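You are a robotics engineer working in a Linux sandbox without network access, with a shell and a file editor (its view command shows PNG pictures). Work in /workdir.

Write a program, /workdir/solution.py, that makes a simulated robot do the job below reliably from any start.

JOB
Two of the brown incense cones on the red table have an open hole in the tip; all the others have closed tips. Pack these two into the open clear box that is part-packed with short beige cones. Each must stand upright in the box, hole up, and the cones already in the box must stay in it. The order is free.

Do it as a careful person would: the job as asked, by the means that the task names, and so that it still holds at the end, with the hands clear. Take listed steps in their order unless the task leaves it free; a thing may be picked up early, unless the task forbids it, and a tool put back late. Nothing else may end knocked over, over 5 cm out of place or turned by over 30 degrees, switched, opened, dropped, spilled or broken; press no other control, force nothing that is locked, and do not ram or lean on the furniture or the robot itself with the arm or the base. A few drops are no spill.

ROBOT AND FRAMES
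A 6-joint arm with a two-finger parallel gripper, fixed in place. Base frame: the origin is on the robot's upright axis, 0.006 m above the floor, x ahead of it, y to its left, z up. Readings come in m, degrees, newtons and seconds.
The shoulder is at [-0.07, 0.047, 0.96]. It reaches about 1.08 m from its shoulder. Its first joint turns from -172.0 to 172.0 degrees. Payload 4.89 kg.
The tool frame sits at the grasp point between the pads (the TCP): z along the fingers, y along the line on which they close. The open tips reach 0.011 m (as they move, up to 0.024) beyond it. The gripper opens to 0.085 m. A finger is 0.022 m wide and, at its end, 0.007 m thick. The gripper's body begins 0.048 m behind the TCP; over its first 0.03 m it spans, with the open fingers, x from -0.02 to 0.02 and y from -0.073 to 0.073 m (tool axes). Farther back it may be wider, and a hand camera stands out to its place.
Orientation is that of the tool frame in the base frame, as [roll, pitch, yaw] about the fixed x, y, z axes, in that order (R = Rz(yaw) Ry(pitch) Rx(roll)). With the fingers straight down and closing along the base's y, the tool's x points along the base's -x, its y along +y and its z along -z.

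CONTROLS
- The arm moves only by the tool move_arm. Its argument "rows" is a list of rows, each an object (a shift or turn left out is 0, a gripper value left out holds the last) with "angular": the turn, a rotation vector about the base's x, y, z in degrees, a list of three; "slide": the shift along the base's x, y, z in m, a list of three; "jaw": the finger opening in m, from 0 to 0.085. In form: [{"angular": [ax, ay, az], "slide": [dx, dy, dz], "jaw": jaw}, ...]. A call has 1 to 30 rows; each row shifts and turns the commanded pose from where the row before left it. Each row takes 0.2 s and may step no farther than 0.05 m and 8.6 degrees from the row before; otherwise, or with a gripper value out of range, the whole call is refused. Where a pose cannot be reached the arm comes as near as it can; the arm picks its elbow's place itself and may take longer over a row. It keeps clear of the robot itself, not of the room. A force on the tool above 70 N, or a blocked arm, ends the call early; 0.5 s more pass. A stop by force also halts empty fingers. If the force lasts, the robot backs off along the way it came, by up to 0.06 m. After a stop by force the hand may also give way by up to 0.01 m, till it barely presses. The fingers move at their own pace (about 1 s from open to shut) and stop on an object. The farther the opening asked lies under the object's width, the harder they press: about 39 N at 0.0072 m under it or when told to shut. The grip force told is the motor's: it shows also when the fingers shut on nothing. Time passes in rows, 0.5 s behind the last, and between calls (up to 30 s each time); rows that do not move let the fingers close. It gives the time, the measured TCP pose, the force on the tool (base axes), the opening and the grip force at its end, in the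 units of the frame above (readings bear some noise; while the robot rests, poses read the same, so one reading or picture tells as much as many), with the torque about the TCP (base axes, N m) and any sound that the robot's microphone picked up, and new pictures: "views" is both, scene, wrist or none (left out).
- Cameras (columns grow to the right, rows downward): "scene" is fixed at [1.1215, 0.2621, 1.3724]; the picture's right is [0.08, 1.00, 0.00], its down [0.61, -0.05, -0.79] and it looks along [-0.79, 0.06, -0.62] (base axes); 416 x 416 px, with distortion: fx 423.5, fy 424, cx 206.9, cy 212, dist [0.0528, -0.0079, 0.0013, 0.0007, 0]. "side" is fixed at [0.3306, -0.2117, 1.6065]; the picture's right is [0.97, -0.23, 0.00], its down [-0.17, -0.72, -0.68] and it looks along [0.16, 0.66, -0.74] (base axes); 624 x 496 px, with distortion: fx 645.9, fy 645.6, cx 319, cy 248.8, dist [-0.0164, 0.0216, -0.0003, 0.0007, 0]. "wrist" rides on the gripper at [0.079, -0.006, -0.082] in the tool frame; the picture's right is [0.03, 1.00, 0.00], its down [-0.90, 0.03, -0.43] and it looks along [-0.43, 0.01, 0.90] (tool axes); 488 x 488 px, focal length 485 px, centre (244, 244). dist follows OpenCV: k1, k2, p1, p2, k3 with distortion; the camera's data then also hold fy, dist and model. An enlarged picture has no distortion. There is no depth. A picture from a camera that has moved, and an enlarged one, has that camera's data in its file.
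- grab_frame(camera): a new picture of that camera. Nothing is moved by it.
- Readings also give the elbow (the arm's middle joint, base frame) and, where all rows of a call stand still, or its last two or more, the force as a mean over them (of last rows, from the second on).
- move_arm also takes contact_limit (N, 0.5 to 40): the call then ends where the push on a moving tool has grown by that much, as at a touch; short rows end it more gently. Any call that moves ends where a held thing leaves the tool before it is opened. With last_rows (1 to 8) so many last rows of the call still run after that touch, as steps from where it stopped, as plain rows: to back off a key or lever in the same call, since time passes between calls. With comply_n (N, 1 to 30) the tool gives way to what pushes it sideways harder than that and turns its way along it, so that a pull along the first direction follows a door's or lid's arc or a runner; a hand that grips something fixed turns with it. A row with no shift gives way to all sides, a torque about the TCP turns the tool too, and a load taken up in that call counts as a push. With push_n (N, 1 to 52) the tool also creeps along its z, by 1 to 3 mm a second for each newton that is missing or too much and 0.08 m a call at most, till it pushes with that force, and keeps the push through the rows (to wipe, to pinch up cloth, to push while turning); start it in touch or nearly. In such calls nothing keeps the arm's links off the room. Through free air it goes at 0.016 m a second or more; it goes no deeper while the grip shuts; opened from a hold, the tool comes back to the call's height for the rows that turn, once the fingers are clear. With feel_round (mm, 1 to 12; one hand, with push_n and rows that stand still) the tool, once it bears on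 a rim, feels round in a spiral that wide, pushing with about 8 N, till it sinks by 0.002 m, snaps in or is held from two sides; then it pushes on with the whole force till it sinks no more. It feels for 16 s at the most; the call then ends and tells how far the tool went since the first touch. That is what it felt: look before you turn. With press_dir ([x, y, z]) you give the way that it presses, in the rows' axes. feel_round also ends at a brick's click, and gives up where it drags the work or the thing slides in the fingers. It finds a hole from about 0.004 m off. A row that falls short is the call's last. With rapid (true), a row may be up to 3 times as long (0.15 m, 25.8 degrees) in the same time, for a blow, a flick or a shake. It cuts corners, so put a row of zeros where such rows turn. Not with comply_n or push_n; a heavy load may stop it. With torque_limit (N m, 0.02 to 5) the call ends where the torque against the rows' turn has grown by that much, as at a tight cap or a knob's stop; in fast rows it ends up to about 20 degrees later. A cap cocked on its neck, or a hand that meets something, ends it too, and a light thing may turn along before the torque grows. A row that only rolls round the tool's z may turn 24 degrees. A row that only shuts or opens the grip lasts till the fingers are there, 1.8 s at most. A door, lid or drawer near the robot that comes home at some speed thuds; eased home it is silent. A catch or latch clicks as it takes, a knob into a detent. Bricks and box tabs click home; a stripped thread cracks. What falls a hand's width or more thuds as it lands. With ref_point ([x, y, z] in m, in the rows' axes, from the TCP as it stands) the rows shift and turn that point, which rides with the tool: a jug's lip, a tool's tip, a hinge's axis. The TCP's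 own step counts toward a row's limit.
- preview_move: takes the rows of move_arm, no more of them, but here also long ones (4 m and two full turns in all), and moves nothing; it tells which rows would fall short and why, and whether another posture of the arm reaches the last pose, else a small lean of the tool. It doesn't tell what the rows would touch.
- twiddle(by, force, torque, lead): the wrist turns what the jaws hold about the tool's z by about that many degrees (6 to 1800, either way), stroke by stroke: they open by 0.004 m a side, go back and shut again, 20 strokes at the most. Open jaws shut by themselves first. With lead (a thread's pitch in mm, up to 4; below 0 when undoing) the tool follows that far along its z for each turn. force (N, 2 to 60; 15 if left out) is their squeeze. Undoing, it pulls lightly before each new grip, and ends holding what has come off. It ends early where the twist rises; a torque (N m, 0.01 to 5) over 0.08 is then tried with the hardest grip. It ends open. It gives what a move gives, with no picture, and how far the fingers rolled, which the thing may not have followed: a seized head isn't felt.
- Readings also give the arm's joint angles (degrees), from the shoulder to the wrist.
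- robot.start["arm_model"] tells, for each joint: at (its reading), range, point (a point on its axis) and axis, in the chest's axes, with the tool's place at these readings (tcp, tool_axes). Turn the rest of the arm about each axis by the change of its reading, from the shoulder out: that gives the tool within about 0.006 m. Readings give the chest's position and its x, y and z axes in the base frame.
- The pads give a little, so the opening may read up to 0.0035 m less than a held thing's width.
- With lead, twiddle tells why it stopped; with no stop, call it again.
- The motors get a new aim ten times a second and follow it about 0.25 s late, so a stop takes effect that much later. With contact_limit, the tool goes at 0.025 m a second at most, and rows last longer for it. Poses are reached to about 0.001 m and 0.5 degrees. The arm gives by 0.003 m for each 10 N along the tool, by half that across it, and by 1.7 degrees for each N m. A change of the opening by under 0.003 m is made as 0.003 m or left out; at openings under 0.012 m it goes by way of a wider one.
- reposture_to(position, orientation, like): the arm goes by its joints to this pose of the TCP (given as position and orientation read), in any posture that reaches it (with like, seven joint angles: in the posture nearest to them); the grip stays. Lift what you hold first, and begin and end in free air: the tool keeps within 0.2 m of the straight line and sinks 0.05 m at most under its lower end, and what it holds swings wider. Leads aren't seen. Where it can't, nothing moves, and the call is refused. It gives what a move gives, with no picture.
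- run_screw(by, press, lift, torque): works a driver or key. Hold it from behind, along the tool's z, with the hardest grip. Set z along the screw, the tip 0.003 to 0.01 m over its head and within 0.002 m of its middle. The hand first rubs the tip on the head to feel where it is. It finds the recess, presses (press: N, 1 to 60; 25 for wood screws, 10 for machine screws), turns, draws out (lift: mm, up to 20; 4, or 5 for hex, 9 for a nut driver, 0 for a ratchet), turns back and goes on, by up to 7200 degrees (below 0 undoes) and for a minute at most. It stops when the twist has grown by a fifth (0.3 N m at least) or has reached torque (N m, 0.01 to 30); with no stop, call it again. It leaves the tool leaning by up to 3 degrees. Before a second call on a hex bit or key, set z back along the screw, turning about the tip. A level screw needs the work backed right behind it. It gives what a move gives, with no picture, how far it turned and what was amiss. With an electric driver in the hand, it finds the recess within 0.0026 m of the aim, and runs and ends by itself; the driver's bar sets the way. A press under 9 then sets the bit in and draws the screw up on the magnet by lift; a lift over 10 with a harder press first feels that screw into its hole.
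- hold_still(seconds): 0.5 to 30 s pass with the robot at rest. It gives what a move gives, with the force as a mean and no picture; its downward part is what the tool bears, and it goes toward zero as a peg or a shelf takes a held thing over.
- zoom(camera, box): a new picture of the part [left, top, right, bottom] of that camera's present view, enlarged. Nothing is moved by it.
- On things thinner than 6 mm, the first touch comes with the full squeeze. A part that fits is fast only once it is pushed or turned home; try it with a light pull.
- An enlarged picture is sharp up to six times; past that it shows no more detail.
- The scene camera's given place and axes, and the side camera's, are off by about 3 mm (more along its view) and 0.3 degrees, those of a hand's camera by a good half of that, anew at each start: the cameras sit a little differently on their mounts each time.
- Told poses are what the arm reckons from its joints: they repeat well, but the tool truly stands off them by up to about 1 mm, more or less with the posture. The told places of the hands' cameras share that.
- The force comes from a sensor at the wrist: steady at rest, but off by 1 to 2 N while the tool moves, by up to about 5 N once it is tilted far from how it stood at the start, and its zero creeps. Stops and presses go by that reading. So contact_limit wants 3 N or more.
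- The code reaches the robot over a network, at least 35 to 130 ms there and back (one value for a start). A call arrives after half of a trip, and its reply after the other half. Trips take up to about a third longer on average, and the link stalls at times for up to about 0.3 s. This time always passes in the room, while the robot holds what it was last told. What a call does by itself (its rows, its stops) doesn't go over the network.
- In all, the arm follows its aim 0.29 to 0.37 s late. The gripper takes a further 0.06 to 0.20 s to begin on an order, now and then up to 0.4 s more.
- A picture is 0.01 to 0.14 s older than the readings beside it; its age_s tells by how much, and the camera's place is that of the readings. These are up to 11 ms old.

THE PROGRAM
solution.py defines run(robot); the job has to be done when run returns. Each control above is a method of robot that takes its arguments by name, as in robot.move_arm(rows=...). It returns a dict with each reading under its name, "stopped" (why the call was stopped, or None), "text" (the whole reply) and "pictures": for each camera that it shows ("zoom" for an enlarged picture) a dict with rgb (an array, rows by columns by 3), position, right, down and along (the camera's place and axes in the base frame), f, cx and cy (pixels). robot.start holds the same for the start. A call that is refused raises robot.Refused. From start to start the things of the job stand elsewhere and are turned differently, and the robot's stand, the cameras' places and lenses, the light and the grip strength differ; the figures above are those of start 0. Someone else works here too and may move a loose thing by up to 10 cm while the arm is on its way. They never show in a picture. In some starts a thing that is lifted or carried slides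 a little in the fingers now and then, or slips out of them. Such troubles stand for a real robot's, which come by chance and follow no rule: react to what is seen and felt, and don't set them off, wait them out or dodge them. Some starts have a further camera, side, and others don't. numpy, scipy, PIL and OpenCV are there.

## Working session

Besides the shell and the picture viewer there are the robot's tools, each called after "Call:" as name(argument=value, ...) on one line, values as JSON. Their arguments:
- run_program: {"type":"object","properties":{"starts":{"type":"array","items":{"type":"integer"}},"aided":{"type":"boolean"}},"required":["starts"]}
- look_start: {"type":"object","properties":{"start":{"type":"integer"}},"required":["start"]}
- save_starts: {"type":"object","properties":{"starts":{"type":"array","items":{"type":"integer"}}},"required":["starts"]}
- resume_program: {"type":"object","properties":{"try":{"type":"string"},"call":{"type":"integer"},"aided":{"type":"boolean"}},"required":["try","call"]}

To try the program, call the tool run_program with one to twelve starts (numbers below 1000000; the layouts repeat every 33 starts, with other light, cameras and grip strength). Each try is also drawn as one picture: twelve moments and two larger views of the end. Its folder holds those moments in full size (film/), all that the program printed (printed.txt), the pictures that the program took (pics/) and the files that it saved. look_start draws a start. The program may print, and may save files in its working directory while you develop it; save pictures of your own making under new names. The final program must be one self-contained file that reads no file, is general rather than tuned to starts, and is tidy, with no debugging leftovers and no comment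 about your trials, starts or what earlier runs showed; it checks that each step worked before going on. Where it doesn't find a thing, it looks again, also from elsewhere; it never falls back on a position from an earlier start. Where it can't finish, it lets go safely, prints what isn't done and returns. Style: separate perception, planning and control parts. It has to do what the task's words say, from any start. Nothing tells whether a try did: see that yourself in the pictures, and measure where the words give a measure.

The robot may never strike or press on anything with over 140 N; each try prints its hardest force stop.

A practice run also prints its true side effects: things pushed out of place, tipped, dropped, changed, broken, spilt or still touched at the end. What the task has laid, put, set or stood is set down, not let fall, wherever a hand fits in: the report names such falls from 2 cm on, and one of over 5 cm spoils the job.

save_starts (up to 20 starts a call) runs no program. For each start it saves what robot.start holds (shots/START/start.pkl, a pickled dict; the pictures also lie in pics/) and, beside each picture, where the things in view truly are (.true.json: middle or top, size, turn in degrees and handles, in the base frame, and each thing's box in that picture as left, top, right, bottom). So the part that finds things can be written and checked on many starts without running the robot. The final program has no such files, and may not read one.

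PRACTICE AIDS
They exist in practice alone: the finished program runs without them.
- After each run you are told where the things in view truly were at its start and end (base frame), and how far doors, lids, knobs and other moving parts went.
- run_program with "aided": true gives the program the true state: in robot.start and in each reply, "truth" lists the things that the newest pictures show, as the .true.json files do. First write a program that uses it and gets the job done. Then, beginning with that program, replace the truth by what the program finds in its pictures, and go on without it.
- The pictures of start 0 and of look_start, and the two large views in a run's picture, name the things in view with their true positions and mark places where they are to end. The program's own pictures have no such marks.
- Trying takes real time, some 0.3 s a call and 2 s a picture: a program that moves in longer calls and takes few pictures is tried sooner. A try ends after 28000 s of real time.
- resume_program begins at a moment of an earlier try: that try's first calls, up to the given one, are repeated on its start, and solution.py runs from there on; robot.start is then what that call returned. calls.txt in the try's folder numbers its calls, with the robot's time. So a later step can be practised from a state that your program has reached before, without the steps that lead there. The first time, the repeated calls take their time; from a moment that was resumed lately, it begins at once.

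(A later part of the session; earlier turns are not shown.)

```bash
cd /workdir && ls && cat build.sh && wc -l src/*.py && cat src/a_geometry.py src/c_planning.py
```

```text
__pycache__
aided1.py
aided2.py
build.sh
common.py
data.py
devtail.py
ed.py
exp1.py
grid.py
lg.sh
mont.py
my
pics
replay.py
runs
shots
sol.py
solution.py
src
start0
summ.py
t.py
cd /workdir; cat src/[a-z]_*.py > sol.py
if [ "$1" = dev ]; then cat sol.py devtail.py > solution.py; elif [ "$1" = final ]; then cp sol.py solution.py; fi
python3 -m py_compile sol.py; python3 -m pyflakes sol.py 2>/dev/null; wc -l sol.py
  315 src/a_geometry.py
  581 src/b_perception.py
  389 src/c_planning.py
  132 src/d_control.py
  339 src/e_job.py
 1756 total
"""Pack the two hollow-tipped incense cones upright into the open, part-packed box.

The file has five parts: geometry, perception (pictures to things), planning
(things to hand poses), control (poses to robot calls) and the job itself.
Lengths are in metres and angles in degrees, in the robot's base frame.
"""
from dataclasses import dataclass, field, replace
from functools import cached_property
from itertools import product

import cv2
import numpy as np
from scipy import ndimage
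from scipy.optimize import least_squares
from scipy.spatial.transform import Rotation

UP = np.array([0.0, 0.0, 1.0])

# Nominal sizes of the things; the fits refine them.
USUAL_TABLE_HEIGHT = 0.76      # only aims the first looks
CONE_LENGTH = 0.043
CONE_BASE_RADIUS = 0.0118
CONE_TIP_RADIUS = 0.0062
HOLE_DEPTH = 0.004             # where a hole looks darkest, below the tip
ASKEW = 11.0                   # no cone that stands squarely slants more
SIDE_SLOPE = 7.5               # rise of a standing cone's flank for each step inward
LOW_THINGS = 0.048             # no cone is taller
TALL_THINGS = 0.16             # nothing on the table is taller
PACKED_HEIGHT = 0.035          # the short beige cones
RIM_HALF = np.array([0.0612, 0.0467])
RIM_CORNER = 0.020
RIM_HEIGHT = 0.0435
FLOOR_HALF = np.array([0.053, 0.0385])
FLOOR_CORNER = 0.012
FLOOR_THICKNESS = 0.002

# The hand.
FULL_OPENING = 0.085
PAD_HALF_WIDTH = 0.011


class Setback(Exception):
    """A step went wrong in a way that another attempt may mend."""


class Stopped(Setback):
    """The robot has ended a move early."""


class Dropped(Setback):
    """The cone has left the fingers."""


class Unfinished(Exception):
    """The job cannot be completed."""


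# --------------------------------------------------------------------------
# Geometry
# --------------------------------------------------------------------------

def unit(vector):
    return vector / np.linalg.norm(vector, axis=-1, keepdims=True)


def direction(angle):
    """Level unit vector(s) at a bearing."""
    a = np.radians(angle)
    return np.stack([np.cos(a), np.sin(a), np.zeros_like(a)], axis=-1)


def bearing(vector):
    return float(np.degrees(np.arctan2(vector[1], vector[0])))


def off_upright(vector):
    return float(np.degrees(np.arctan2(np.hypot(vector[0], vector[1]), vector[2])))


def wrap(angle, about=0.0):
    return (angle - about + 180.0) % 360.0 - 180.0 + about


def turn(rotation_vector):
    return cv2.Rodrigues(np.radians(np.asarray(rotation_vector, float)))[0]


def level_distance(a, b):
    return float(np.hypot(a[0] - b[0], a[1] - b[1]))


def at_height(point, z):
    return np.array([point[0], point[1], z])


@dataclass(frozen=True, eq=False)
class Pose:
    """A hand pose: fingers down, camera looking toward `heading`, then tipped by `lean`.

    The heading is not wrapped, so it also says which way round the wrist goes.
    """
    point: np.ndarray
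    heading: float
    lean: np.ndarray           # level rotation vector

    @staticmethod
    def from_axes(point, axes, near_heading):
        hinge = np.cross(-UP, axes[:, 2])
        sine = np.linalg.norm(hinge)
        lean = hinge / max(sine, 1e-9) * np.degrees(np.arctan2(sine, -axes[2, 2]))
        heading = bearing(-turn(-lean) @ axes[:, 0])
        return Pose(np.array(point, float), wrap(heading, near_heading), lean)

    @staticmethod
    def from_reading(reading, near_heading):
        axes = Rotation.from_euler("xyz", reading["orientation"], degrees=True).as_matrix()
        return Pose.from_axes(reading["position"], axes, near_heading)

    @staticmethod
    def tilted(point, heading, tilt, ahead=0.0):
        """Tipped about the closing line (camera side up for tilt > 0), `point` lying `ahead` of the TCP."""
        pose = Pose(np.asarray(point, float), heading, tilt * direction(heading + 90.0))
        return pose.shifted(-ahead * pose.axes[:, 2])

    @cached_property
    def axes(self):
        return turn(self.lean) @ turn(self.heading * UP) @ np.diag([-1.0, 1.0, -1.0])

    def shifted(self, shift):
        return replace(self, point=self.point + shift)

    def headed(self, heading):
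        """Swung about the upright through the TCP, lean and all."""
        return Pose(self.point, heading, turn((heading - self.heading) * UP) @ self.lean)

    def effort(self, other):
        """The length of the move to another pose, a turn counting as the shift that takes as long."""
        swing = abs(other.heading - self.heading) + np.linalg.norm(other.lean - self.lean)
        return float(max(np.linalg.norm(other.point - self.point), 0.0055 * swing))

    def toward(self, other, share):
        return Pose(self.point + share * (other.point - self.point),
                    self.heading + share * (other.heading - self.heading),
                    self.lean + share * (other.lean - self.lean))

    def to_base(self, tool_points):
        return self.point + tool_points @ self.axes.T


def tip_reach(opening):
    """How far the finger tips stand beyond the TCP."""
    return float(np.interp(opening, [0.0, 0.02, 0.04, 0.06, FULL_OPENING],
                           [0.0243, 0.0243, 0.0228, 0.0195, 0.011]))


def finger_blocks(opening):
    """The moving parts of the hand as (low, high) corners of blocks in the tool frame."""
    half, tip = opening / 2, tip_reach(opening)
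    sections = [(PAD_HALF_WIDTH, half, half + 0.007, 0.0, 0.038),          # pad
                (0.007, half + 0.007, half + 0.0135, 0.0065, 0.040),       # its backing
                (0.018, half, half + 0.016, 0.036, 0.075),                 # inner link
                (0.008, half, half + 0.031, 0.041, 0.056),                 # outer link
                (0.008, half, min(half + 0.040, 0.075), 0.056, 0.072),
                (0.008, half, min(half + 0.049, 0.075), 0.072, 0.086),
                (0.008, half, min(half + 0.056, 0.072), 0.086, 0.106)]
    blocks = []
    for width, inner, outer, near, far in sections:
        blocks.append(((-width, inner, tip - far), (width, outer, tip - near)))
        blocks.append(((-width, -outer, tip - far), (width, -inner, tip - near)))
    return blocks


class Grid:
    """A level raster; its rows run along y and its columns along x."""

    def __init__(self, low, high, cell):
        self.low, self.cell = np.array(low[:2], float), cell
        self.x, self.y = np.meshgrid(np.arange(low[0], high[0], cell), np.arange(low[1], high[1], cell))

    @staticmethod
    def around(centre, radius, cell):
        return Grid(centre[:2] - radius, centre[:2] + radius, cell)

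    def points(self, z):
        return np.dstack([self.x, self.y, np.full_like(self.x, z)])

    def point(self, index, z):
        return np.array([self.x[index], self.y[index], z])

    def indices(self, points):
        cells = np.rint((points[..., :2] - self.low) / self.cell).astype(int)
        rows, columns = self.x.shape
        return np.clip(cells[..., 1], 0, rows - 1), np.clip(cells[..., 0], 0, columns - 1)

    def depth_inside(self, mask):
        """Distance from each cell of the mask to its outline; zero outside it."""
        steps = cv2.distanceTransform(mask.astype(np.uint8), cv2.DIST_L2, cv2.DIST_MASK_PRECISE)
        return np.clip((steps - 0.5) * self.cell, 0.0, 1.0)

    def distance_to(self, mask):
        """Distance to the mask's outline, negative inside it."""
        return self.depth_inside(~mask) - self.depth_inside(mask)

    def peaks(self, score, least, apart):
        """Indices of the local maxima of a score, best first."""
        size = 2 * int(apart / self.cell) + 1
        tops = (score >= least) & (score == ndimage.maximum_filter(score, size))
        found = []
        for index in sorted(zip(*np.nonzero(tops)), key=lambda i: -score[i]):
            if all(level_distance(index, other) * self.cell > apart for other in found):
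                found.append(index)
        return found


@dataclass(frozen=True, eq=False)
class Cone:
    """A cut-off cone, from the middle of its base to the middle of its tip."""
    base: np.ndarray
    tip: np.ndarray
    base_radius: float = CONE_BASE_RADIUS
    tip_radius: float = CONE_TIP_RADIUS
    plumb: np.ndarray = field(default_factory=UP.copy)     # square to the base; a hand-made cone is a little askew

    @property
    def length(self):
        return float(np.linalg.norm(self.tip - self.base))

    @property
    def axis(self):
        return unit(self.tip - self.base)

    @property
    def middle(self):
        return (self.base + self.tip) / 2

    @property
    def hole(self):
        return self.below_tip(HOLE_DEPTH)

    @property
    def slant(self):
        return off_upright(self.axis)

    @property
    def lying(self):
        return self.slant > 60.0

    @property
    def lowest(self):
        return float(self.rings()[:, 2].min())

    def below_tip(self, depth):
        return self.tip - depth * self.axis

    def radius(self, depth):
        return self.tip_radius + (self.base_radius - self.tip_radius) * depth / self.length

    def carried(self, start, end):
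        """The cone after the hand has taken it from one pose to another."""
        base, tip = end.to_base((np.array([self.base, self.tip]) - start.point) @ start.axes)
        return replace(self, base=base, tip=tip, plumb=end.axes @ (self.plumb @ start.axes))

    def shifted(self, shift):
        return replace(self, base=self.base + shift, tip=self.tip + shift)

    def swollen(self, by):
        return replace(self, base_radius=self.base_radius + by, tip_radius=self.tip_radius + by)

    def rings(self):
        """Points round the base, then as many round the tip."""
        axis = self.axis
        skew = np.array([0.48, 0.36, -0.8])       # along neither a standing nor a lying cone
        first = unit(skew - (skew @ axis) * axis)
        outward = direction(np.arange(0.0, 360.0, 15.0))[:, :2] @ np.array([first, np.cross(axis, first)])
        return np.vstack([self.base + self.base_radius * outward, self.tip + self.tip_radius * outward])


@dataclass(frozen=True, eq=False)
class Box:
    """The open box, by the middle of its rim."""
    centre: np.ndarray
    yaw: float
    scale: float = 1.0

    @property
    def table_height(self):
        return float(self.centre[2] - self.scale * RIM_HEIGHT)

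    @property
    def floor_height(self):
        return self.table_height + FLOOR_THICKNESS

    def rim(self, count=96):
        """Points round the rim, and the outward directions there."""
        normals = direction(np.linspace(0.0, 90.0, 16) + 90.0 * np.arange(4)[:, None])
        corners = np.array([[1, 1, 0], [-1, 1, 0], [-1, -1, 0], [1, -1, 0]]) * np.append(RIM_HALF - RIM_CORNER, 0)
        loop = np.concatenate([corners[:, None] + RIM_CORNER * normals, normals], axis=2).reshape(-1, 6)
        loop = np.vstack([loop, loop[0]])
        along = np.append(0.0, np.cumsum(np.linalg.norm(np.diff(loop[:, :3], axis=0), axis=1)))
        stations = np.linspace(0.0, along[-1], count, endpoint=False)
        even = np.column_stack([np.interp(stations, along, column) for column in loop.T])
        axes = turn(self.yaw * UP)
        return self.centre + self.scale * even[:, :3] @ axes.T, even[:, 3:] @ axes.T

    @property
    def pose(self):
        return Pose(self.centre, self.yaw, np.zeros(3))

    def beyond_floor(self, points):
        """Level distance from the floor's outline, negative inside it."""
        local = ((points - self.centre) @ turn(self.yaw * UP))[..., :2]
        over = np.abs(local) - self.scale * FLOOR_HALF + FLOOR_CORNER
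        return np.linalg.norm(np.maximum(over, 0.0), axis=-1) + np.minimum(over.max(axis=-1), 0.0) - FLOOR_CORNER


# --------------------------------------------------------------------------
# Planning
# --------------------------------------------------------------------------

LIFT = 0.068                   # takes a cone's base over the other cones and the rim
LOOK_HEIGHT = 0.30
SURVEY_HEIGHT = 0.40
WALL_GAP = 0.012               # the least that a wall stands off the table's end
ENOUGH_ROOM = 0.007            # more clearance than this is worth nothing
PAIR_SPACING = 0.024           # the tips of a short and a tall cone, with a finger tip between them


@dataclass(frozen=True, eq=False)
class Grasp:
    pose: Pose
    opening: float             # on the way in
    depth: float               # of the pinch below the tip
    way_out: np.ndarray        # the shift from the pinch to where the hand hovers


def soft_least(*gaps):
    """The least of some clearances, made smooth so that the others count a little."""
    return -0.0007 * np.logaddexp.reduce(-np.array(np.broadcast_arrays(*gaps)) / 0.0007)


def lattice(low, high, pitch):
    """Points over the faces of a block."""
    lines = [np.linspace(a, b, int(np.ceil(abs(b - a) / pitch)) + 1) for a, b in zip(low, high)]
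    points = np.array(list(product(*lines)))
    return points[(np.isclose(points, low) | np.isclose(points, high)).any(axis=1)]


class Body:
    """The robot's own measures: what the arm reaches, what room the hand takes and where its camera looks."""

    def __init__(self, start):
        model = start["arm_model"]
        points, axes = np.array(model["point"]), np.array(model["axis"])

        def off_axis(joint, point):
            return np.linalg.norm(np.cross(point - points[joint], axes[joint]))

        wrist = points[6] + (points[5] - points[6]) @ axes[6] * axes[6]
        self.shoulder = np.array(start["chest position"]) + at_height(points[0], points[1][2])
        self.arm_length = off_axis(1, points[3]) + off_axis(3, points[4])
        self.side_step = (wrist - points[0]) @ axes[1]
        self.knuckle_length = off_axis(4, wrist)
        self.hand_length = np.linalg.norm(np.array(model["tcp"]) - wrist)

        pose, camera = Pose.from_reading(start, 0.0), start["pictures"]["wrist"]
        self.eye = (np.array(camera["position"]) - pose.point) @ pose.axes
        self.gaze = unit(np.array(camera["along"]) - 0.07 * np.array(camera["down"])) @ pose.axes
        self._shapes = {}

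    def wrist(self, pose):
        """The angles of the first and last joints, and the place where the forearm ends."""
        x, y, z = pose.axes.T
        centre = pose.point - self.hand_length * z
        swing = self.ahead(centre)
        link = unit(np.cross(z, direction(swing + 90.0)))
        roll = wrap(bearing([-link @ x, link @ y]), swing - pose.heading)
< truncated lines 410-494 >
...e axis and skewed to it, and is shifted from the middle to the tip.
    """
    along = unit(at_height(cone.axis, 0.0))
    corners = np.array(list(product((-PAD_HALF_WIDTH, PAD_HALF_WIDTH), (-0.018, 0.018), [tip_reach(0.02)])))
    for lean, roll, skew, way in product(leans, rolls, skews, (1.0, -1.0)):
        heading = wrap(bearing(way * along) + skew, ahead)
        axes = turn(roll * along) @ Pose.tilted(cone.middle, heading, way * lean).axes
        pose = Pose.from_axes(cone.middle - tip_reach(0.02) * axes[:, 2], axes, heading)
        pose = pose.shifted((cone.lowest + 0.003 - pose.to_base(corners)[:, 2].min()) * UP)
        cost = 0.00004 * abs(lean - leans[0]) + 0.0002 * abs(roll) + 0.00012 * abs(skew)
        for shift in shifts:
            yield pose.shifted(shift * along), cost + 0.2 * abs(shift - shifts[0])


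def pinch_depth(cone, pose):
    """How far below the tip the pads meet the cone: at the thickest part that lies between them."""
    depths = np.arange(0.0, cone.length, 0.0005)
    local = (cone.below_tip(depths[:, None]) - pose.point) @ pose.axes
    return float(depths[(np.abs(local[:, 0]) <= PAD_HALF_WIDTH) & (local[:, 2] <= tip_reach(0.02))].max(initial=0.0))


def centred(cone, pose, depth):
    """The cone as closing fingers leave it: midway between them and, if it lies, swung into line."""
    closing, pinch = pose.axes[:, 1], cone.below_tip(depth)
    if cone.lying:
        skew = wrap(2 * (bearing(closing) + 90.0 - bearing(cone.axis))) / 2
        cone = cone.carried(Pose(pinch, 0.0, np.zeros(3)), Pose(pinch, skew, np.zeros(3)))
    return cone.shifted((pose.point - pinch) @ closing * closing)


def righted(pose, cone):
    """The pose turned so that the held cone stands upright."""
    error = off_upright(cone.plumb)
    if error < 4.0:
        return pose
    return Pose.from_axes(pose.point, turn(error * unit(np.cross(cone.plumb, UP))) @ pose.axes, pose.heading)


class Planner:
    """Chooses poses and routes that the arm can reach and that keep clear of things."""

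    def __init__(self, start, room):
        self.body, self.room = Body(start), room

    def table_obstacles(self, box):
        return Obstacles(self.room, box, self.room.grid, self.room.low_things(box))

    def obstacles_near(self, centre, radius, views, box, without=None, packed=()):
        grid = Grid.around(centre, radius, 0.001)
        return Obstacles(self.room, box, grid, self.room.low_things_near(grid, views, box, without, packed))

    def survey_spot(self, near, visited):
        """The middle of the next patch of table worth a look, or None when all in reach has been seen."""
        room, grid = self.room, self.room.grid
        in_reach = np.hypot(grid.x - self.body.shoulder[0], grid.y - self.body.shoulder[1])
        wanted = room.surface & ~room.well_seen & (in_reach < 1.0)
        for spot in visited:
            wanted &= np.hypot(grid.x - spot[0], grid.y - spot[1]) > 0.10
        weights = np.float32(ndimage.binary_opening(wanted, iterations=2) * np.where(room.watched, 1.0, 0.3))
        area = cv2.GaussianBlur(weights, (0, 0), 0.08 / grid.cell) * room.surface * (in_reach < 0.92)
        for spot in visited:
            area *= np.hypot(grid.x - spot[0], grid.y - spot[1]) > 0.06
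        worth = np.where(area > 0.015, area, 0.0) / (0.25 + np.hypot(grid.x - near[0], grid.y - near[1])) ** 1.5
        return grid.point(np.unravel_index(np.argmax(worth), worth.shape), room.height) if worth.any() else None

    def look(self, target, eye, heading):
        """A pose over everything on the table that shows `target` from about `eye`, near the given heading."""
        inward = at_height(self.room.hub, eye[2]) - eye
        for retreat in np.arange(0.0, np.linalg.norm(inward) + 0.02, 0.02):
            place = eye + retreat * unit(inward + 1e-9)
            poses = [self._aimed(target, place, candidate) for candidate in self.body.headings(place, 15.0)]
            for pose in sorted(poses, key=lambda p: abs(p.heading - heading) + 0.03 * (p.lean @ p.lean)):
                centres, radii = self.body.balls(pose, FULL_OPENING)
                pose = pose.shifted(max(self.room.height + TALL_THINGS + 0.01 - (centres[:, 2] - radii).min(), 0) * UP)
                if self.body.reaches(pose, 0.02) and (self.room.within_ends(centres) - radii).min() > 0.005:
                    return pose
        raise Setback("no pose gives a view of that place")

    def _aimed(self, target, eye, heading):
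        gaze, wanted = Pose(eye, heading, np.zeros(3)).axes @ self.body.gaze, unit(target - eye)
        hinge = unit(np.cross(UP, wanted - gaze) + [1e-9, 0.0, 0.0])
        angle = bearing([gaze @ wanted - (gaze @ hinge) ** 2, np.cross(gaze, wanted) @ hinge])
        pose = Pose(eye, heading, (angle - np.clip(angle, -5.0, 5.0)) * hinge)
        return pose.shifted(-pose.axes @ self.body.eye)

    def route(self, obstacles, start, end, opening, load=None):
        """The shortest of some routes by two way points, raised or drawn toward the table's middle, that is clear."""
        def room_at(pose):
            return obstacles.clearance(*self.body.balls(pose, opening, load and load.carried(start, pose)))

        def passable(first, second):
            count = int(np.ceil(first.effort(second) / 0.015))
            poses = [first.toward(second, (step + 1) / count) for step in range(count)]
            return all(self.body.reaches(pose, 0.006) and room_at(pose) >= needed for pose in poses)

        def way_points(pose, other):
            inward = unit(at_height(self.room.hub - pose.point, 0.0) + 1e-9)
            rises = {0.0, 0.04, 0.08, 0.13, max(other.point[2] - pose.point[2], 0.0)}
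            shifted = (pose.shifted(rise * UP + back * inward) for rise, back in product(rises, (0.0, 0.06, 0.14)))
            return [point for point in shifted if passable(pose, point)]

        def length(pair):
            return start.effort(pair[0]) + np.linalg.norm(pair[1].point - pair[0].point) + end.effort(pair[1])

        for wish in (0.012, 0.004):
            needed = min(wish, room_at(start) - 0.002, room_at(end) - 0.002)
            if passable(start, end):
                return [end]
            for pair in sorted(product(way_points(start, end), way_points(end, start)), key=length):
                if passable(*pair):
                    return [*pair, end]
        raise Setback("no clear route leads there")

    def upright_grasps(self, cone, obstacles):
        return self._fitting(cone, obstacles, standing_grasps(cone, self.body.headings(cone.middle, 7.5)))

    def raising_grasps(self, cone, obstacles):
        """Grasps of a lying cone that lean so far that it can be stood up."""
        return self._fitting(cone, obstacles, lying_grasps(
            cone, self.body.ahead(cone.middle), (52, 47, 58, 64), skews=(-10, 0, 10), shifts=(0.0, 0.005, 0.01)))

    def fetching_grasps(self, cone, obstacles):
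        """Grasps of a lying cone from any side at which a pad's edge crosses it steeply enough to hold."""
        return self._fitting(cone, obstacles, lying_grasps(
            cone, self.body.ahead(cone.middle), (0, 16, -14, -28, -42), rolls=(-14, -7, 0, 7, 14),
            skews=range(-36, 37, 12), shifts=(0.006, 0.0, 0.013, 0.02)))

    def _fitting(self, cone, obstacles, candidates):
        """Those of the (pose, cost) candidates that the arm reaches and that have room, as grasps, best first."""
        def room_for(grasp):
            stations = [share * grasp.way_out for share in (0.0, 0.3, 0.65, 1.0)]
            return min(min(self._room_to_work(obstacles, grasp.pose.shifted(shift), grasp.opening) for shift in stations),
                       min(obstacles.clearance(cone.rings() + shift, -0.004) for shift in stations[1:]))

        found, best = [], -1.0
        costed = [(pose, cost + 8e-6 * abs(pose.heading - bearing(cone.middle))) for pose, cost in candidates]
        for pose, cost in sorted(costed, key=lambda item: item[1]):
            if ENOUGH_ROOM - cost < best - (0.004 if cone.lying else 0.0005):
                break
            depth = pinch_depth(cone, pose)
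            across = abs(cone.axis @ pose.axes[:, 1]) if cone.lying else 0.0
            span = 2 * (cone.radius(depth) + PAD_HALF_WIDTH * across) / np.sqrt(1.0 - across ** 2)
            if depth < 0.008 or not self.body.reaches(pose) or self._room_to_work(obstacles, pose, span) < -0.002:
                continue
            backward = unit(0.3 * UP - pose.axes[:, 2])
            for (play, narrow), (way_out, slanted) in product(((0.016, 0.0), (0.008, 0.003)),
                                                              ((LIFT * UP, 0.0), (LIFT * backward / backward[2], 0.0005))):
                grasp = Grasp(pose, span + play, depth, way_out)
                if self.body.reaches(pose.shifted(way_out)) and (room := room_for(grasp)) > -0.002:
                    merit = min(room, ENOUGH_ROOM) + 0.03 * room + 2 * min(room - 0.002, 0.0) - cost - narrow - slanted
                    found.append((merit, grasp))
                    best = max(best, merit)
        return [grasp for _, grasp in sorted(found, key=lambda item: -item[0])]

    def _room_to_work(self, obstacles, pose, opening):
        """The hand's clearance, not counting that its tips come close to the table."""
        centres, radii = self.body.balls(pose, opening)
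        centres[radii == 0, 2] = np.maximum(centres[radii == 0, 2], self.room.height + ENOUGH_ROOM)
        return obstacles.clearance(centres, radii)

    def check_pose(self, obstacles, near, opening, load):
        """A pose close to `near`, turned alike, in which the camera has bare cloth behind the held cone."""
        room, grid = self.room, self.room.grid
        eye = near.to_base(self.body.eye)
        backdrops = [eye + (point - eye) * (eye[2] - room.height) / max(eye[2] - point[2], 0.02)
                     for point in (load.base, load.middle)]
        shifts = Grid.around(np.zeros(2), 0.16, 0.01).points(0.0).reshape(-1, 3)
        plain = grid.depth_inside(room.bare)
        worth = np.min([np.minimum(plain[grid.indices(point + shifts)], 0.03) for point in backdrops], axis=0)
        worth += np.minimum(room.behind_front(load.base + shifts) - 0.05, 0.0) - 0.05 * np.linalg.norm(shifts, axis=1)
        for shift in shifts[np.argsort(-worth)[:40]]:
            pose = near.shifted(shift)
            if self.body.reaches(pose) and obstacles.clearance(*self.body.balls(pose, opening, load.shifted(shift))) > 0.008:
                return pose
        return near

    def slot(self, box, obstacles, pose, cone, opening, follower=None):
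        """The pose that stands the held cone in the box, leaving room for a `follower`, and its clearance."""
        spots = Grid.around(box.centre, 0.07, 0.001).points(box.floor_height)
        base_room = obstacles.floor_gaps(spots) - cone.base_radius
        free = (box.beyond_floor(spots) < 0) & (base_room > -0.001)
        spots, base_room = spots[free], base_room[free]
        if not len(spots):
            raise Setback("no free place shows in the box")
        if follower:
            pinch = min(standing_grasps(follower, [0.0]), key=lambda item: item[1])[0]
            ways = self._ways_into_box(box, obstacles, spots, pinch, follower, opening)
            later = soft_least(np.max([room for _, room in ways], axis=0), base_room)
            spacing = PAIR_SPACING + np.clip(cone.length - follower.length + 0.004, 0.0, 0.006)
        choices = []
        for turned, room in self._ways_into_box(box, obstacles, spots, pose, cone, opening):
            room = worth = soft_least(room, base_room)
            if follower:
                tips = spots + at_height(cone.carried(pose, turned).tip, 0.0)
                for_finger = np.linalg.norm(tips[:, None] - spots, axis=2) - spacing
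                for_base = np.linalg.norm(spots[:, None] - spots, axis=2) - 2 * cone.base_radius
                worth = soft_least(room[:, None], later, for_finger, for_base).max(axis=1)
            best = np.argmax(worth)
            choices.append((worth[best], turned.shifted(spots[best]), float(room[best])))
        return max(choices, key=lambda choice: choice[0])[1:]

    def _ways_into_box(self, box, obstacles, spots, pose, cone, opening):
        """Poses about a spot with the fingers closing along the box, each with the fingers' clearance at all spots."""
        centres, radii = self.body.hand(opening)
        upright, ahead = righted(pose, cone), self.body.ahead(box.centre)
        ways = []
        for side, skew in product((90.0, -90.0), np.arange(-24.0, 25.0, 8.0)):
            turned = upright.headed(wrap(box.yaw + side + skew, ahead))
            turned = turned.shifted(-cone.carried(pose, turned).base)
            if self.body.reaches(turned.shifted(box.centre + LIFT * UP)):
                points = turned.to_base(centres)
                low = points[:, 2] - radii < max(LOW_THINGS + ENOUGH_ROOM, points[:, 2].min() + 0.001)
                room = (obstacles.gaps(spots[:, None] + points[low]) - radii[low]).min(axis=1)
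                cost = 2e-5 * abs(skew) + 4e-6 * abs(turned.heading - pose.heading)
                ways.append((turned, np.minimum(room, ENOUGH_ROOM) - cost))
        if not ways:
            raise Setback("the box is out of reach")
        return ways

    def rest(self, obstacles, pose, cone, opening, standing=True):
        """A pose that stands the held cone on bare cloth, or lays it so that it can be raised; None if none is free."""
        def fits(candidate):
            return (self.body.reaches(candidate, 0.03) and self.body.reaches(candidate.shifted(LIFT * UP))
                    and self._room_to_work(obstacles, candidate, opening) > 0.005)

        room = self.room
        spots = room.cells[::4, ::4].reshape(-1, 3)
        margin = np.minimum(obstacles.floor_gaps(spots), room.behind_front(spots) - 0.02)
        spots, margin = spots[margin > 0.024], margin[margin > 0.024]
        unhandy = np.maximum(np.linalg.norm(spots - room.hub, axis=1) - 0.22, 0.0)
        worth = np.minimum(margin, 0.05) - 0.06 * np.linalg.norm(spots - cone.middle, axis=1) - 0.3 * unhandy
        held = righted(pose, cone) if standing else pose
        liked = pose.heading if standing else pose.heading + wrap(room.facing + 180.0 - bearing(cone.axis))
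        for spot in spots[np.argsort(-worth)[:60]]:
            for heading in sorted(self.body.headings(spot, 15.0), key=lambda h: abs(h - liked)):
                turned = held.headed(heading)
                moved = cone.carried(pose, turned)
                shift = spot - (moved.base if standing else at_height(moved.middle, moved.lowest))
                later = [] if standing else lying_grasps(moved.shifted(shift), self.body.ahead(spot), [52])
                if fits(turned.shifted(shift)) and (standing or any(fits(grasp) for grasp, _ in later)):
                    return turned.shifted(shift)
        return None
```

```bash
cd /workdir && cat src/d_control.py src/e_job.py
```

```text
# --------------------------------------------------------------------------
# Control
# --------------------------------------------------------------------------

# Paces, in metres for each row.
BRISK, CARRYING, GENTLE, CAREFUL, CREEPING = 0.045, 0.03, 0.012, 0.005, 0.001
SQUEEZE = 0.004                # how far under the cone's width the fingers are sent
RELEASE = 0.0035               # frees a cone without shoving its neighbours
TOUCH = 4.5                    # newtons


class Arm:
    """Takes the hand through poses and keeps track of the cone that it holds."""

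    def __init__(self, robot):
        self.robot, self.reading = robot, robot.start
        joints = robot.start["joint angles"]
        self.pose = Pose.from_reading(robot.start, joints[0] - joints[-1])     # as last ordered
        self._jaw = self.opening
        self._held = self._hover = None

    @property
    def opening(self):
        return float(self.reading["gripper_width"])

    @property
    def measured(self):
        return Pose.from_reading(self.reading, self.pose.heading)

    def load(self, pose=None):
        """The held cone with the hand at a pose, by default the ordered one; None if the hand is empty."""
        return self._held and self._held[0].carried(self._held[1], pose or self.pose)

    def note_load(self, cone):
        self._held = (cone, self.measured)

    def follow(self, poses, pace=BRISK, jaw=None, guarded=False, picture=False):
        """Goes through the poses; tells whether it arrived, which a guarded move does not if it touches."""
        rows, last = [], self.pose
        for target in poses:
            start, count = last, int(np.ceil(last.effort(target) / pace - 1e-6))
            for step in range(count):
                pose = start.toward(target, (step + 1) / count)
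                swing = Rotation.from_matrix(pose.axes @ last.axes.T).as_rotvec(degrees=True)
                rows.append(({"slide": (pose.point - last.point).tolist(), "angular": swing.tolist()}, pose))
                last = pose
        closing = 0 if jaw is None else 2 + int(np.ceil(abs(jaw - self.opening) / 0.016))
        rows += [({}, last) for _ in range(max(int(picture or not rows), closing - len(rows)))]
        if jaw is not None:
            rows[0][0]["jaw"] = self._jaw = float(np.clip(jaw, 0.0, FULL_OPENING))
        options = {"contact_limit": TOUCH} if guarded else {}
        while rows:
            batch, rows = rows[:30], rows[30:]
            if picture and not rows:
                options["views"] = "wrist"
            if not self._send(batch, options):
                if guarded:
                    return False
                raise Stopped("the arm was stopped on its way")
        return True

    def _send(self, batch, options):
        try:
            self.reading = self.robot.move_arm(rows=[row for row, _ in batch], **options)
        except self.robot.Refused as refusal:
            raise Setback(f"a move was refused: {refusal}") from refusal
        self.pose = batch[-1][1]
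        fell_short = "out of reach" in self.reading["text"]
        if self.reading["stopped"] or fell_short:
            joints = self.reading["joint angles"]
            self.pose = Pose.from_reading(self.reading, joints[0] - joints[-1])
        if self._held and not self._gripping():
            self._held = None
            raise Dropped("the cone has slipped out of the fingers")
        if fell_short:
            raise Setback("a pose was out of reach")
        return not self.reading["stopped"]

    def _gripping(self):
        return self.opening > self._jaw + 0.0008 and self.reading["gripper_force"] > 3.0

    def grip(self, cone, width):
        """Closes on a cone of a known width, and makes sure that it is held."""
        self.follow([], jaw=width - SQUEEZE)
        if not self._gripping() or self.opening > width + 0.006:
            raise Setback("the fingers did not close on the cone")
        self.note_load(cone)

    def skim(self, width):
        """Lowers the open fingers by touch, so that they will just clear the cloth once closed to a width."""
        start = self.pose
        if self.follow([start.shifted(-0.009 * UP)], CREEPING, guarded=True):
            raise Setback("the fingers did not feel the table")
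        growth = (tip_reach(width) - tip_reach(self.opening)) * -start.axes[2, 2]
        self.follow([replace(start, point=at_height(start.point, self.pose.point[2] + growth + 0.0003))])

    def descend(self, pose, picture=False):
        """Goes in among the things, feeling its way, and remembers the way back."""
        self._hover = self._hover or self.pose
        if not self.follow([pose], CAREFUL, guarded=True, picture=picture):
            raise Setback("the hand met something on its way down")

    def set_down(self, pose, doubt):
        """Lowers the held cone straight to a pose until it bears; fails if that is not within `doubt` of its height."""
        self.descend(pose.shifted(doubt * UP))
        if self.follow([pose.shifted(-doubt * UP)], CREEPING, guarded=True):
            raise Setback("the cone found nothing to stand on")

    def release(self, by=RELEASE):
        self._held = None
        self._insist([], jaw=self.opening + by)

    def withdraw(self):
        """Goes back out the way that it came."""
        if self._hover:
            self._insist([self._hover], pace=GENTLE)
            self._hover = None

    def back_out(self):
        """Withdraws after a mishap, first freeing whatever fingers that hold no cone may pinch."""
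        if self._hover and not self._held and self._jaw < 2 * CONE_BASE_RADIUS:
            self.release(2 * RELEASE)
        self.withdraw()

    def _insist(self, poses, **manner):
        """Makes a move that must be completed even if a thing coming free of the fingers stops it once."""
        try:
            self.follow(poses, **manner)
        except Stopped:
            self.follow(poses, **manner)


# --------------------------------------------------------------------------
# The job
# --------------------------------------------------------------------------

CONES_WANTED = 2
ATTEMPTS = 14
SEARCHES = 3
STRONG_LEAD = 0.55


class Job:
    """Finds the box and the hollow cones, and packs the cones one by one, checking each step."""

    def __init__(self, robot):
        self.arm = Arm(robot)
        self.calibration = Calibration()
        self.room = Room([View(picture, Calibration()) for name, picture in robot.start["pictures"].items()
                          if name != "wrist"])
        self.planner = Planner(robot.start, self.room)
        self.box, self.last_box, self.box_views = None, None, []
        self.box_leads, self.cone_leads = [], []       # (thing, merit) from single pictures
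        self.known, self.packed = [], []               # measured cones on the table and in the box
        self.focus, self.visited = self.room.hub, []   # where the search goes on, and where it has been
        self.stuck, self.cone_views = [], {}
        self.last_seen, self.pinch = None, 0.0         # of the cone that is being handled
        self.disturbed = False                         # whether a cone may have fallen over

    def run(self):
        setback = None
        for _ in range(ATTEMPTS):
            try:
                if setback:
                    self.recover(setback)
                setback = None
                self.advance()
            except Setback as trouble:
                print(f"Setback: {trouble}.")
                setback = trouble
            if self.finished and not setback:
                return
        raise Unfinished("too many attempts went wrong")

    @property
    def finished(self):
        return len(self.packed) >= CONES_WANTED

    def advance(self):
        if self.box is None:
            self.find_box()
        if not self.arm.load():
            self.find_cones()
            if not self.finished:
                self.fetch_cone()
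        if self.arm.load() and self.arm.load().lying:
            self.put_aside(standing=False)
        elif self.arm.load():
            self.pack()

    # Looking

    def travel(self, pose, jaw=None, picture=False):
        load = self.arm.load()
        route = self.planner.route(self.planner.table_obstacles(self.box), self.arm.pose, pose,
                                   max(self.arm.opening, jaw or 0.0), load)
        self.arm.follow(route, CARRYING if load else BRISK, jaw=jaw, picture=picture)

    def view(self, of_load=False):
        """The picture that came with the last move; unless it is `of_load`, a held cone is masked out."""
        arm = self.arm
        masked = None if of_load else arm.load(arm.measured)
        return View(arm.reading["pictures"]["wrist"], self.calibration, arm.measured, arm.opening, masked)

    def look(self, target, eye, heading=None):
        pose = self.planner.look(target, eye, self.arm.pose.heading if heading is None else heading)
        if self.arm.load() or self.arm.opening > FULL_OPENING - 0.003:
            self.travel(pose, picture=True)
        else:
            self.travel(pose)
            self.arm.follow([], jaw=FULL_OPENING, picture=True)
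        view = self.view()
        if len(self.room.views) < 4:
            self.calibration.balance([earlier.rgb for earlier in self.room.views + [view]])
        self.room.add(view)
        return view

    def look_round(self, target, spread=0.065):
        """Views of a place from four sides."""
        ground = at_height(target, self.room.height)
        sides = self.room.facing + np.array([180.0, 270.0, 0.0, 90.0])
        return [self.look(ground + 0.02 * UP, ground + LOOK_HEIGHT * UP + spread * side) for side in direction(sides)]

    def scan(self, spot):
        """Looks at a patch of the table and notes what may be the box or a hollow cone."""
        self.visited.append(spot)
        self.focus = spot
        ground = at_height(spot, self.room.height)
        view = self.look(ground, ground + SURVEY_HEIGHT * UP - 0.06 * direction(bearing(spot)))
        if self.box is None:
            self.box_leads += find_boxes(view, self.room.height + RIM_HEIGHT)
        self.cone_leads += find_hollow_cones(view, self.room.height)
        if self.disturbed:
            self.cone_leads += find_lying_cones(view, self.room)

    def scan_further(self):
        """Scans the next patch; tells whether one was left."""
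        spot = self.planner.survey_spot(self.focus, self.visited)
        if spot is not None:
            self.scan(spot)
        return spot is not None

    def search_afresh(self, focus):
        self.room.well_seen[:] = False
        self.focus, self.visited = focus, []

    # The box

    def find_box(self):
        for _ in range(SEARCHES):
            while self.box_leads or self.scan_further():
                if self.box_leads:
                    lead = max(self.box_leads, key=lambda item: item[1])[0]
                    self.box_leads = [item for item in self.box_leads if level_distance(item[0].centre, lead.centre) > 0.03]
                    if self.study_box(lead):
                        return
            self.search_afresh(self.focus)
        raise Unfinished("the open box was not found")

    def study_box(self, lead):
        """Measures the box from all round, which also settles the table's height and the camera's mount."""
        ground = at_height(lead.centre, self.room.height)
        ahead = self.planner.body.ahead(ground)
        views = [self.look(lead.centre, ground + LOOK_HEIGHT * UP - 0.04 * direction(ahead), ahead)]
        closer = [box for box, _ in find_boxes(views[0], lead.centre[2]) if level_distance(box.centre, ground) < 0.11]
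        if not closer:
            return False
        box, mount = closer[0], self.calibration.mount
        above = at_height(box.centre, self.room.height + LOOK_HEIGHT)
        for swing, back in ((-100.0, 0.13), (-100.0, -0.04), (0.0, -0.05), (100.0, -0.04), (100.0, 0.13), (20.0, 0.14)):
            views.append(self.look(box.centre, above - back * direction(ahead + swing), ahead + swing))
        box, support = fit_box(views, box, calibrate=True)
        if np.median(support) < 0.4 or abs(box.scale - 1.0) > 0.12:
            self.calibration.mount = mount
            return False
        self.room.rebuild(box.table_height)
        self.take_stock(box, views)
        return True

    def review_box(self):
        """Looks into the box anew."""
        views = self.look_round(self.box.centre, 0.045)
        box, support = fit_box(views, self.box)
        if np.median(support) < 0.4:
            self.lose_box()
        self.take_stock(box, views)

    def take_stock(self, box, views):
        """Keeps as packed only those cones that these views show standing in the box, hole up."""
        if self.last_box:
            box = replace(box, yaw=self.last_box.yaw + wrap(2 * (box.yaw - self.last_box.yaw)) / 2)
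        expected = [cone.carried(self.last_box.pose, box.pose) for cone in self.packed]
        seen = [measure_standing_cone(views, cone.shifted((box.floor_height - cone.base[2]) * UP)) for cone in expected]
        self.packed = [cone for cone in seen if cone and cone.slant < ASKEW]
        self.box = self.last_box = box
        self.box_views, self.box_leads = views, []
        if len(self.packed) < len(expected):
            self.last_seen = box.centre
            raise Setback("a cone is not seen standing where it was put")

    def lose_box(self):
        self.search_afresh(self.box.centre)
        self.box, self.box_leads = None, [(self.box, 1.0)]
        raise Setback("the box is not where it was")

    # The cones

    def is_new(self, cone):
        return all(level_distance(cone.middle, other.middle) > 0.014 for other in self.known + self.packed + self.stuck)

    def find_cones(self):
        """Searches until all cones that are still to be packed are measured, or at least one is."""
        for _ in range(SEARCHES):
            while (missing := CONES_WANTED - len(self.packed + self.known + self.stuck)) > 0:
                self.cone_leads = [item for item in self.cone_leads if self.is_new(item[0])]
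                lead, merit = max(self.cone_leads, key=lambda item: item[1], default=(None, 0.0))
                if merit < STRONG_LEAD and self.scan_further():
                    continue
                if lead is None:
                    self.search_afresh(self.focus)
                    break
                self.inspect(lead)
            if self.known or self.finished:
                return
            if missing <= 0:
                raise Unfinished("there is no room to grasp what is left")
        raise Unfinished("no further hollow cone was found")

    def inspect(self, lead):
        """Looks closely at a lead and, if it is a hollow cone, measures it and its surroundings."""
        self.cone_leads = [item for item in self.cone_leads
                           if level_distance(item[0].middle, lead.middle) > 0.016 or item[0].lying != lead.lying]
        views = self.look_round(lead.middle)
        cone = measure_lead(views, lead, self.room.height)
        if cone and self.is_new(cone):
            if self.box.beyond_floor(cone.base) < 0.0 and cone.slant < ASKEW:
                self.packed.append(cone)
            else:
                self.known.append(cone)
                self.cone_views[cone] = views

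    def fetch_cone(self):
        """Ends with a hollow cone upright in the hand, or with a fallen one a step nearer to that."""
        cone = min(self.known, key=lambda candidate: (not candidate.lying, candidate.length))
        views = self.cone_views.pop(cone)
        self.known.remove(cone)
        self.last_seen = cone.middle
        grasp, standing = self.choose_grasp(cone, views)
        if grasp is None:
            grasp, standing = self.choose_grasp(cone, views + self.look_round(cone.middle, 0.2))
        if grasp is None:
            self.stuck.append(cone)
            return
        self.pick(cone, grasp)
        if cone.lying:
            self.put_aside(standing)

    def choose_grasp(self, cone, views):
        """The best grasp, and whether the cone can be stood up with it; else it can only be laid down handier."""
        planner = self.planner
        obstacles = planner.obstacles_near(cone.middle, 0.22, views, self.box, without=cone)
        if not cone.lying:
            return next(iter(planner.upright_grasps(cone, obstacles)), None), True
        table = planner.table_obstacles(self.box)
        for standing, grasps in ((True, planner.raising_grasps), (False, planner.fetching_grasps)):
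            for grasp in grasps(cone, obstacles)[:12]:
                if planner.rest(table, grasp.pose, centred(cone, grasp.pose, grasp.depth), grasp.opening, standing):
                    return grasp, standing
        return None, False

    def pick(self, cone, grasp):
        """Goes down round the cone, seeing on the way that it is still there, grips it and lifts it."""
        arm, pose = self.arm, grasp.pose
        arm.follow([], jaw=grasp.opening)
        self.travel(pose.shifted(grasp.way_out), picture=True)
        for rest_of_way in (0.35, 0.0, None):
            seen = confirm_cone(self.view(), cone)
            if seen is None:
                raise Setback("the cone is not where it was")
            if rest_of_way is not None:
                pose, cone = pose.shifted(at_height(seen.middle - cone.middle, 0.0)), seen
                arm.descend(pose.shifted(rest_of_way * grasp.way_out), picture=True)
        if cone.lying:
            arm.skim(2 * cone.radius(grasp.depth))
        self.pinch = pinch_depth(cone, arm.measured)
        arm.grip(centred(cone, arm.measured, self.pinch), 2 * cone.radius(self.pinch))
        arm.withdraw()

    def put_aside(self, standing=True):
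        """Sets the held cone down on bare cloth, to be taken up again in a better way."""
        arm = self.arm
        pose = self.planner.rest(self.planner.table_obstacles(self.box), arm.pose, arm.load(), arm.opening + 0.014, standing)
        if pose is None:
            raise Setback("there is no bare place for the cone")
        self.travel(pose.shifted(LIFT * UP))
        arm.set_down(pose, 0.015)
        self.cone_leads.append((arm.load(), 2.0))
        self.last_seen = self.focus = arm.load().middle
        arm.release(0.014)
        arm.withdraw()

    def pack(self):
        """Sees how the cone sits in the fingers and where the box is, stands the cone in it and checks the result."""
        arm = self.arm
        content = self.planner.obstacles_near(self.box.centre, 0.12, self.box_views, self.box, packed=self.packed)
        if pose := self.choose_slot(content):
            self.examine_load(pose.shifted(LIFT * UP))
            pose = self.choose_slot(content)
        if pose is None:
            self.put_aside()
            return
        self.travel(pose.shifted(LIFT * UP), picture=True)
        box, support = fit_box([self.view()], self.box)
        shift = box.centre - self.box.centre
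        if support[0] < 0.2 or np.linalg.norm(shift) > 0.004 or abs(box.yaw - self.box.yaw) > 3.0:
            self.lose_box()
        arm.set_down(pose.shifted(0.5 * shift), 0.007)
        self.packed.append(arm.load())
        self.last_seen = None
        arm.release()
        arm.withdraw()
        self.review_box()

    def choose_slot(self, content):
        """The pose that stands the held cone in the box; None if the hand leans too much to fit in."""
        arm, follower = self.arm, None
        if len(self.packed) + 1 < CONES_WANTED:
            follower = Cone(np.zeros(3), (self.known[0].length if self.known else CONE_LENGTH) * UP)
        pose, room = self.planner.slot(self.box, content, arm.pose, arm.load(), arm.opening + RELEASE / 2, follower)
        if room < 0.0 and np.linalg.norm(pose.lean) > 7.0:
            return None
        if room < -0.004:
            raise Setback("the free place in the box is too tight")
        return pose

    def examine_load(self, near):
        arm = self.arm
        obstacles = self.planner.table_obstacles(self.box)
        self.travel(self.planner.check_pose(obstacles, near, arm.opening, arm.load(near)), picture=True)
        held = arm.load(arm.measured)
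        arm.note_load(measure_held_cone(self.view(of_load=True), held, held.below_tip(self.pinch)))

    # Mishaps

    def recover(self, setback):
        """Gets the hand clear and, if it is empty, looks where the cone was last."""
        if isinstance(setback, Dropped):
            self.last_seen = self.arm.pose.point
        self.arm.back_out()
        if not self.arm.load() and self.last_seen is not None:
            spot, self.last_seen, self.disturbed = self.last_seen, None, True
            self.known = [cone for cone in self.known if level_distance(cone.middle, spot) > 0.12]
            self.cone_leads = []
            self.search_afresh(spot)
            self.scan(spot)

    def give_up(self):
        """Leaves nothing in the hand, and the hand clear."""
        self.arm.back_out()
        if self.arm.load():
            self.put_aside(not self.arm.load().lying)


def run(robot):
    job = Job(robot)
    try:
        job.run()
        print("Both hollow cones stand in the box, hole up.")
    except (Unfinished, Setback) as reason:
        job.give_up()
        print(f"Not done: {len(job.packed)} of {CONES_WANTED} hollow cones are packed; {reason}.")
```

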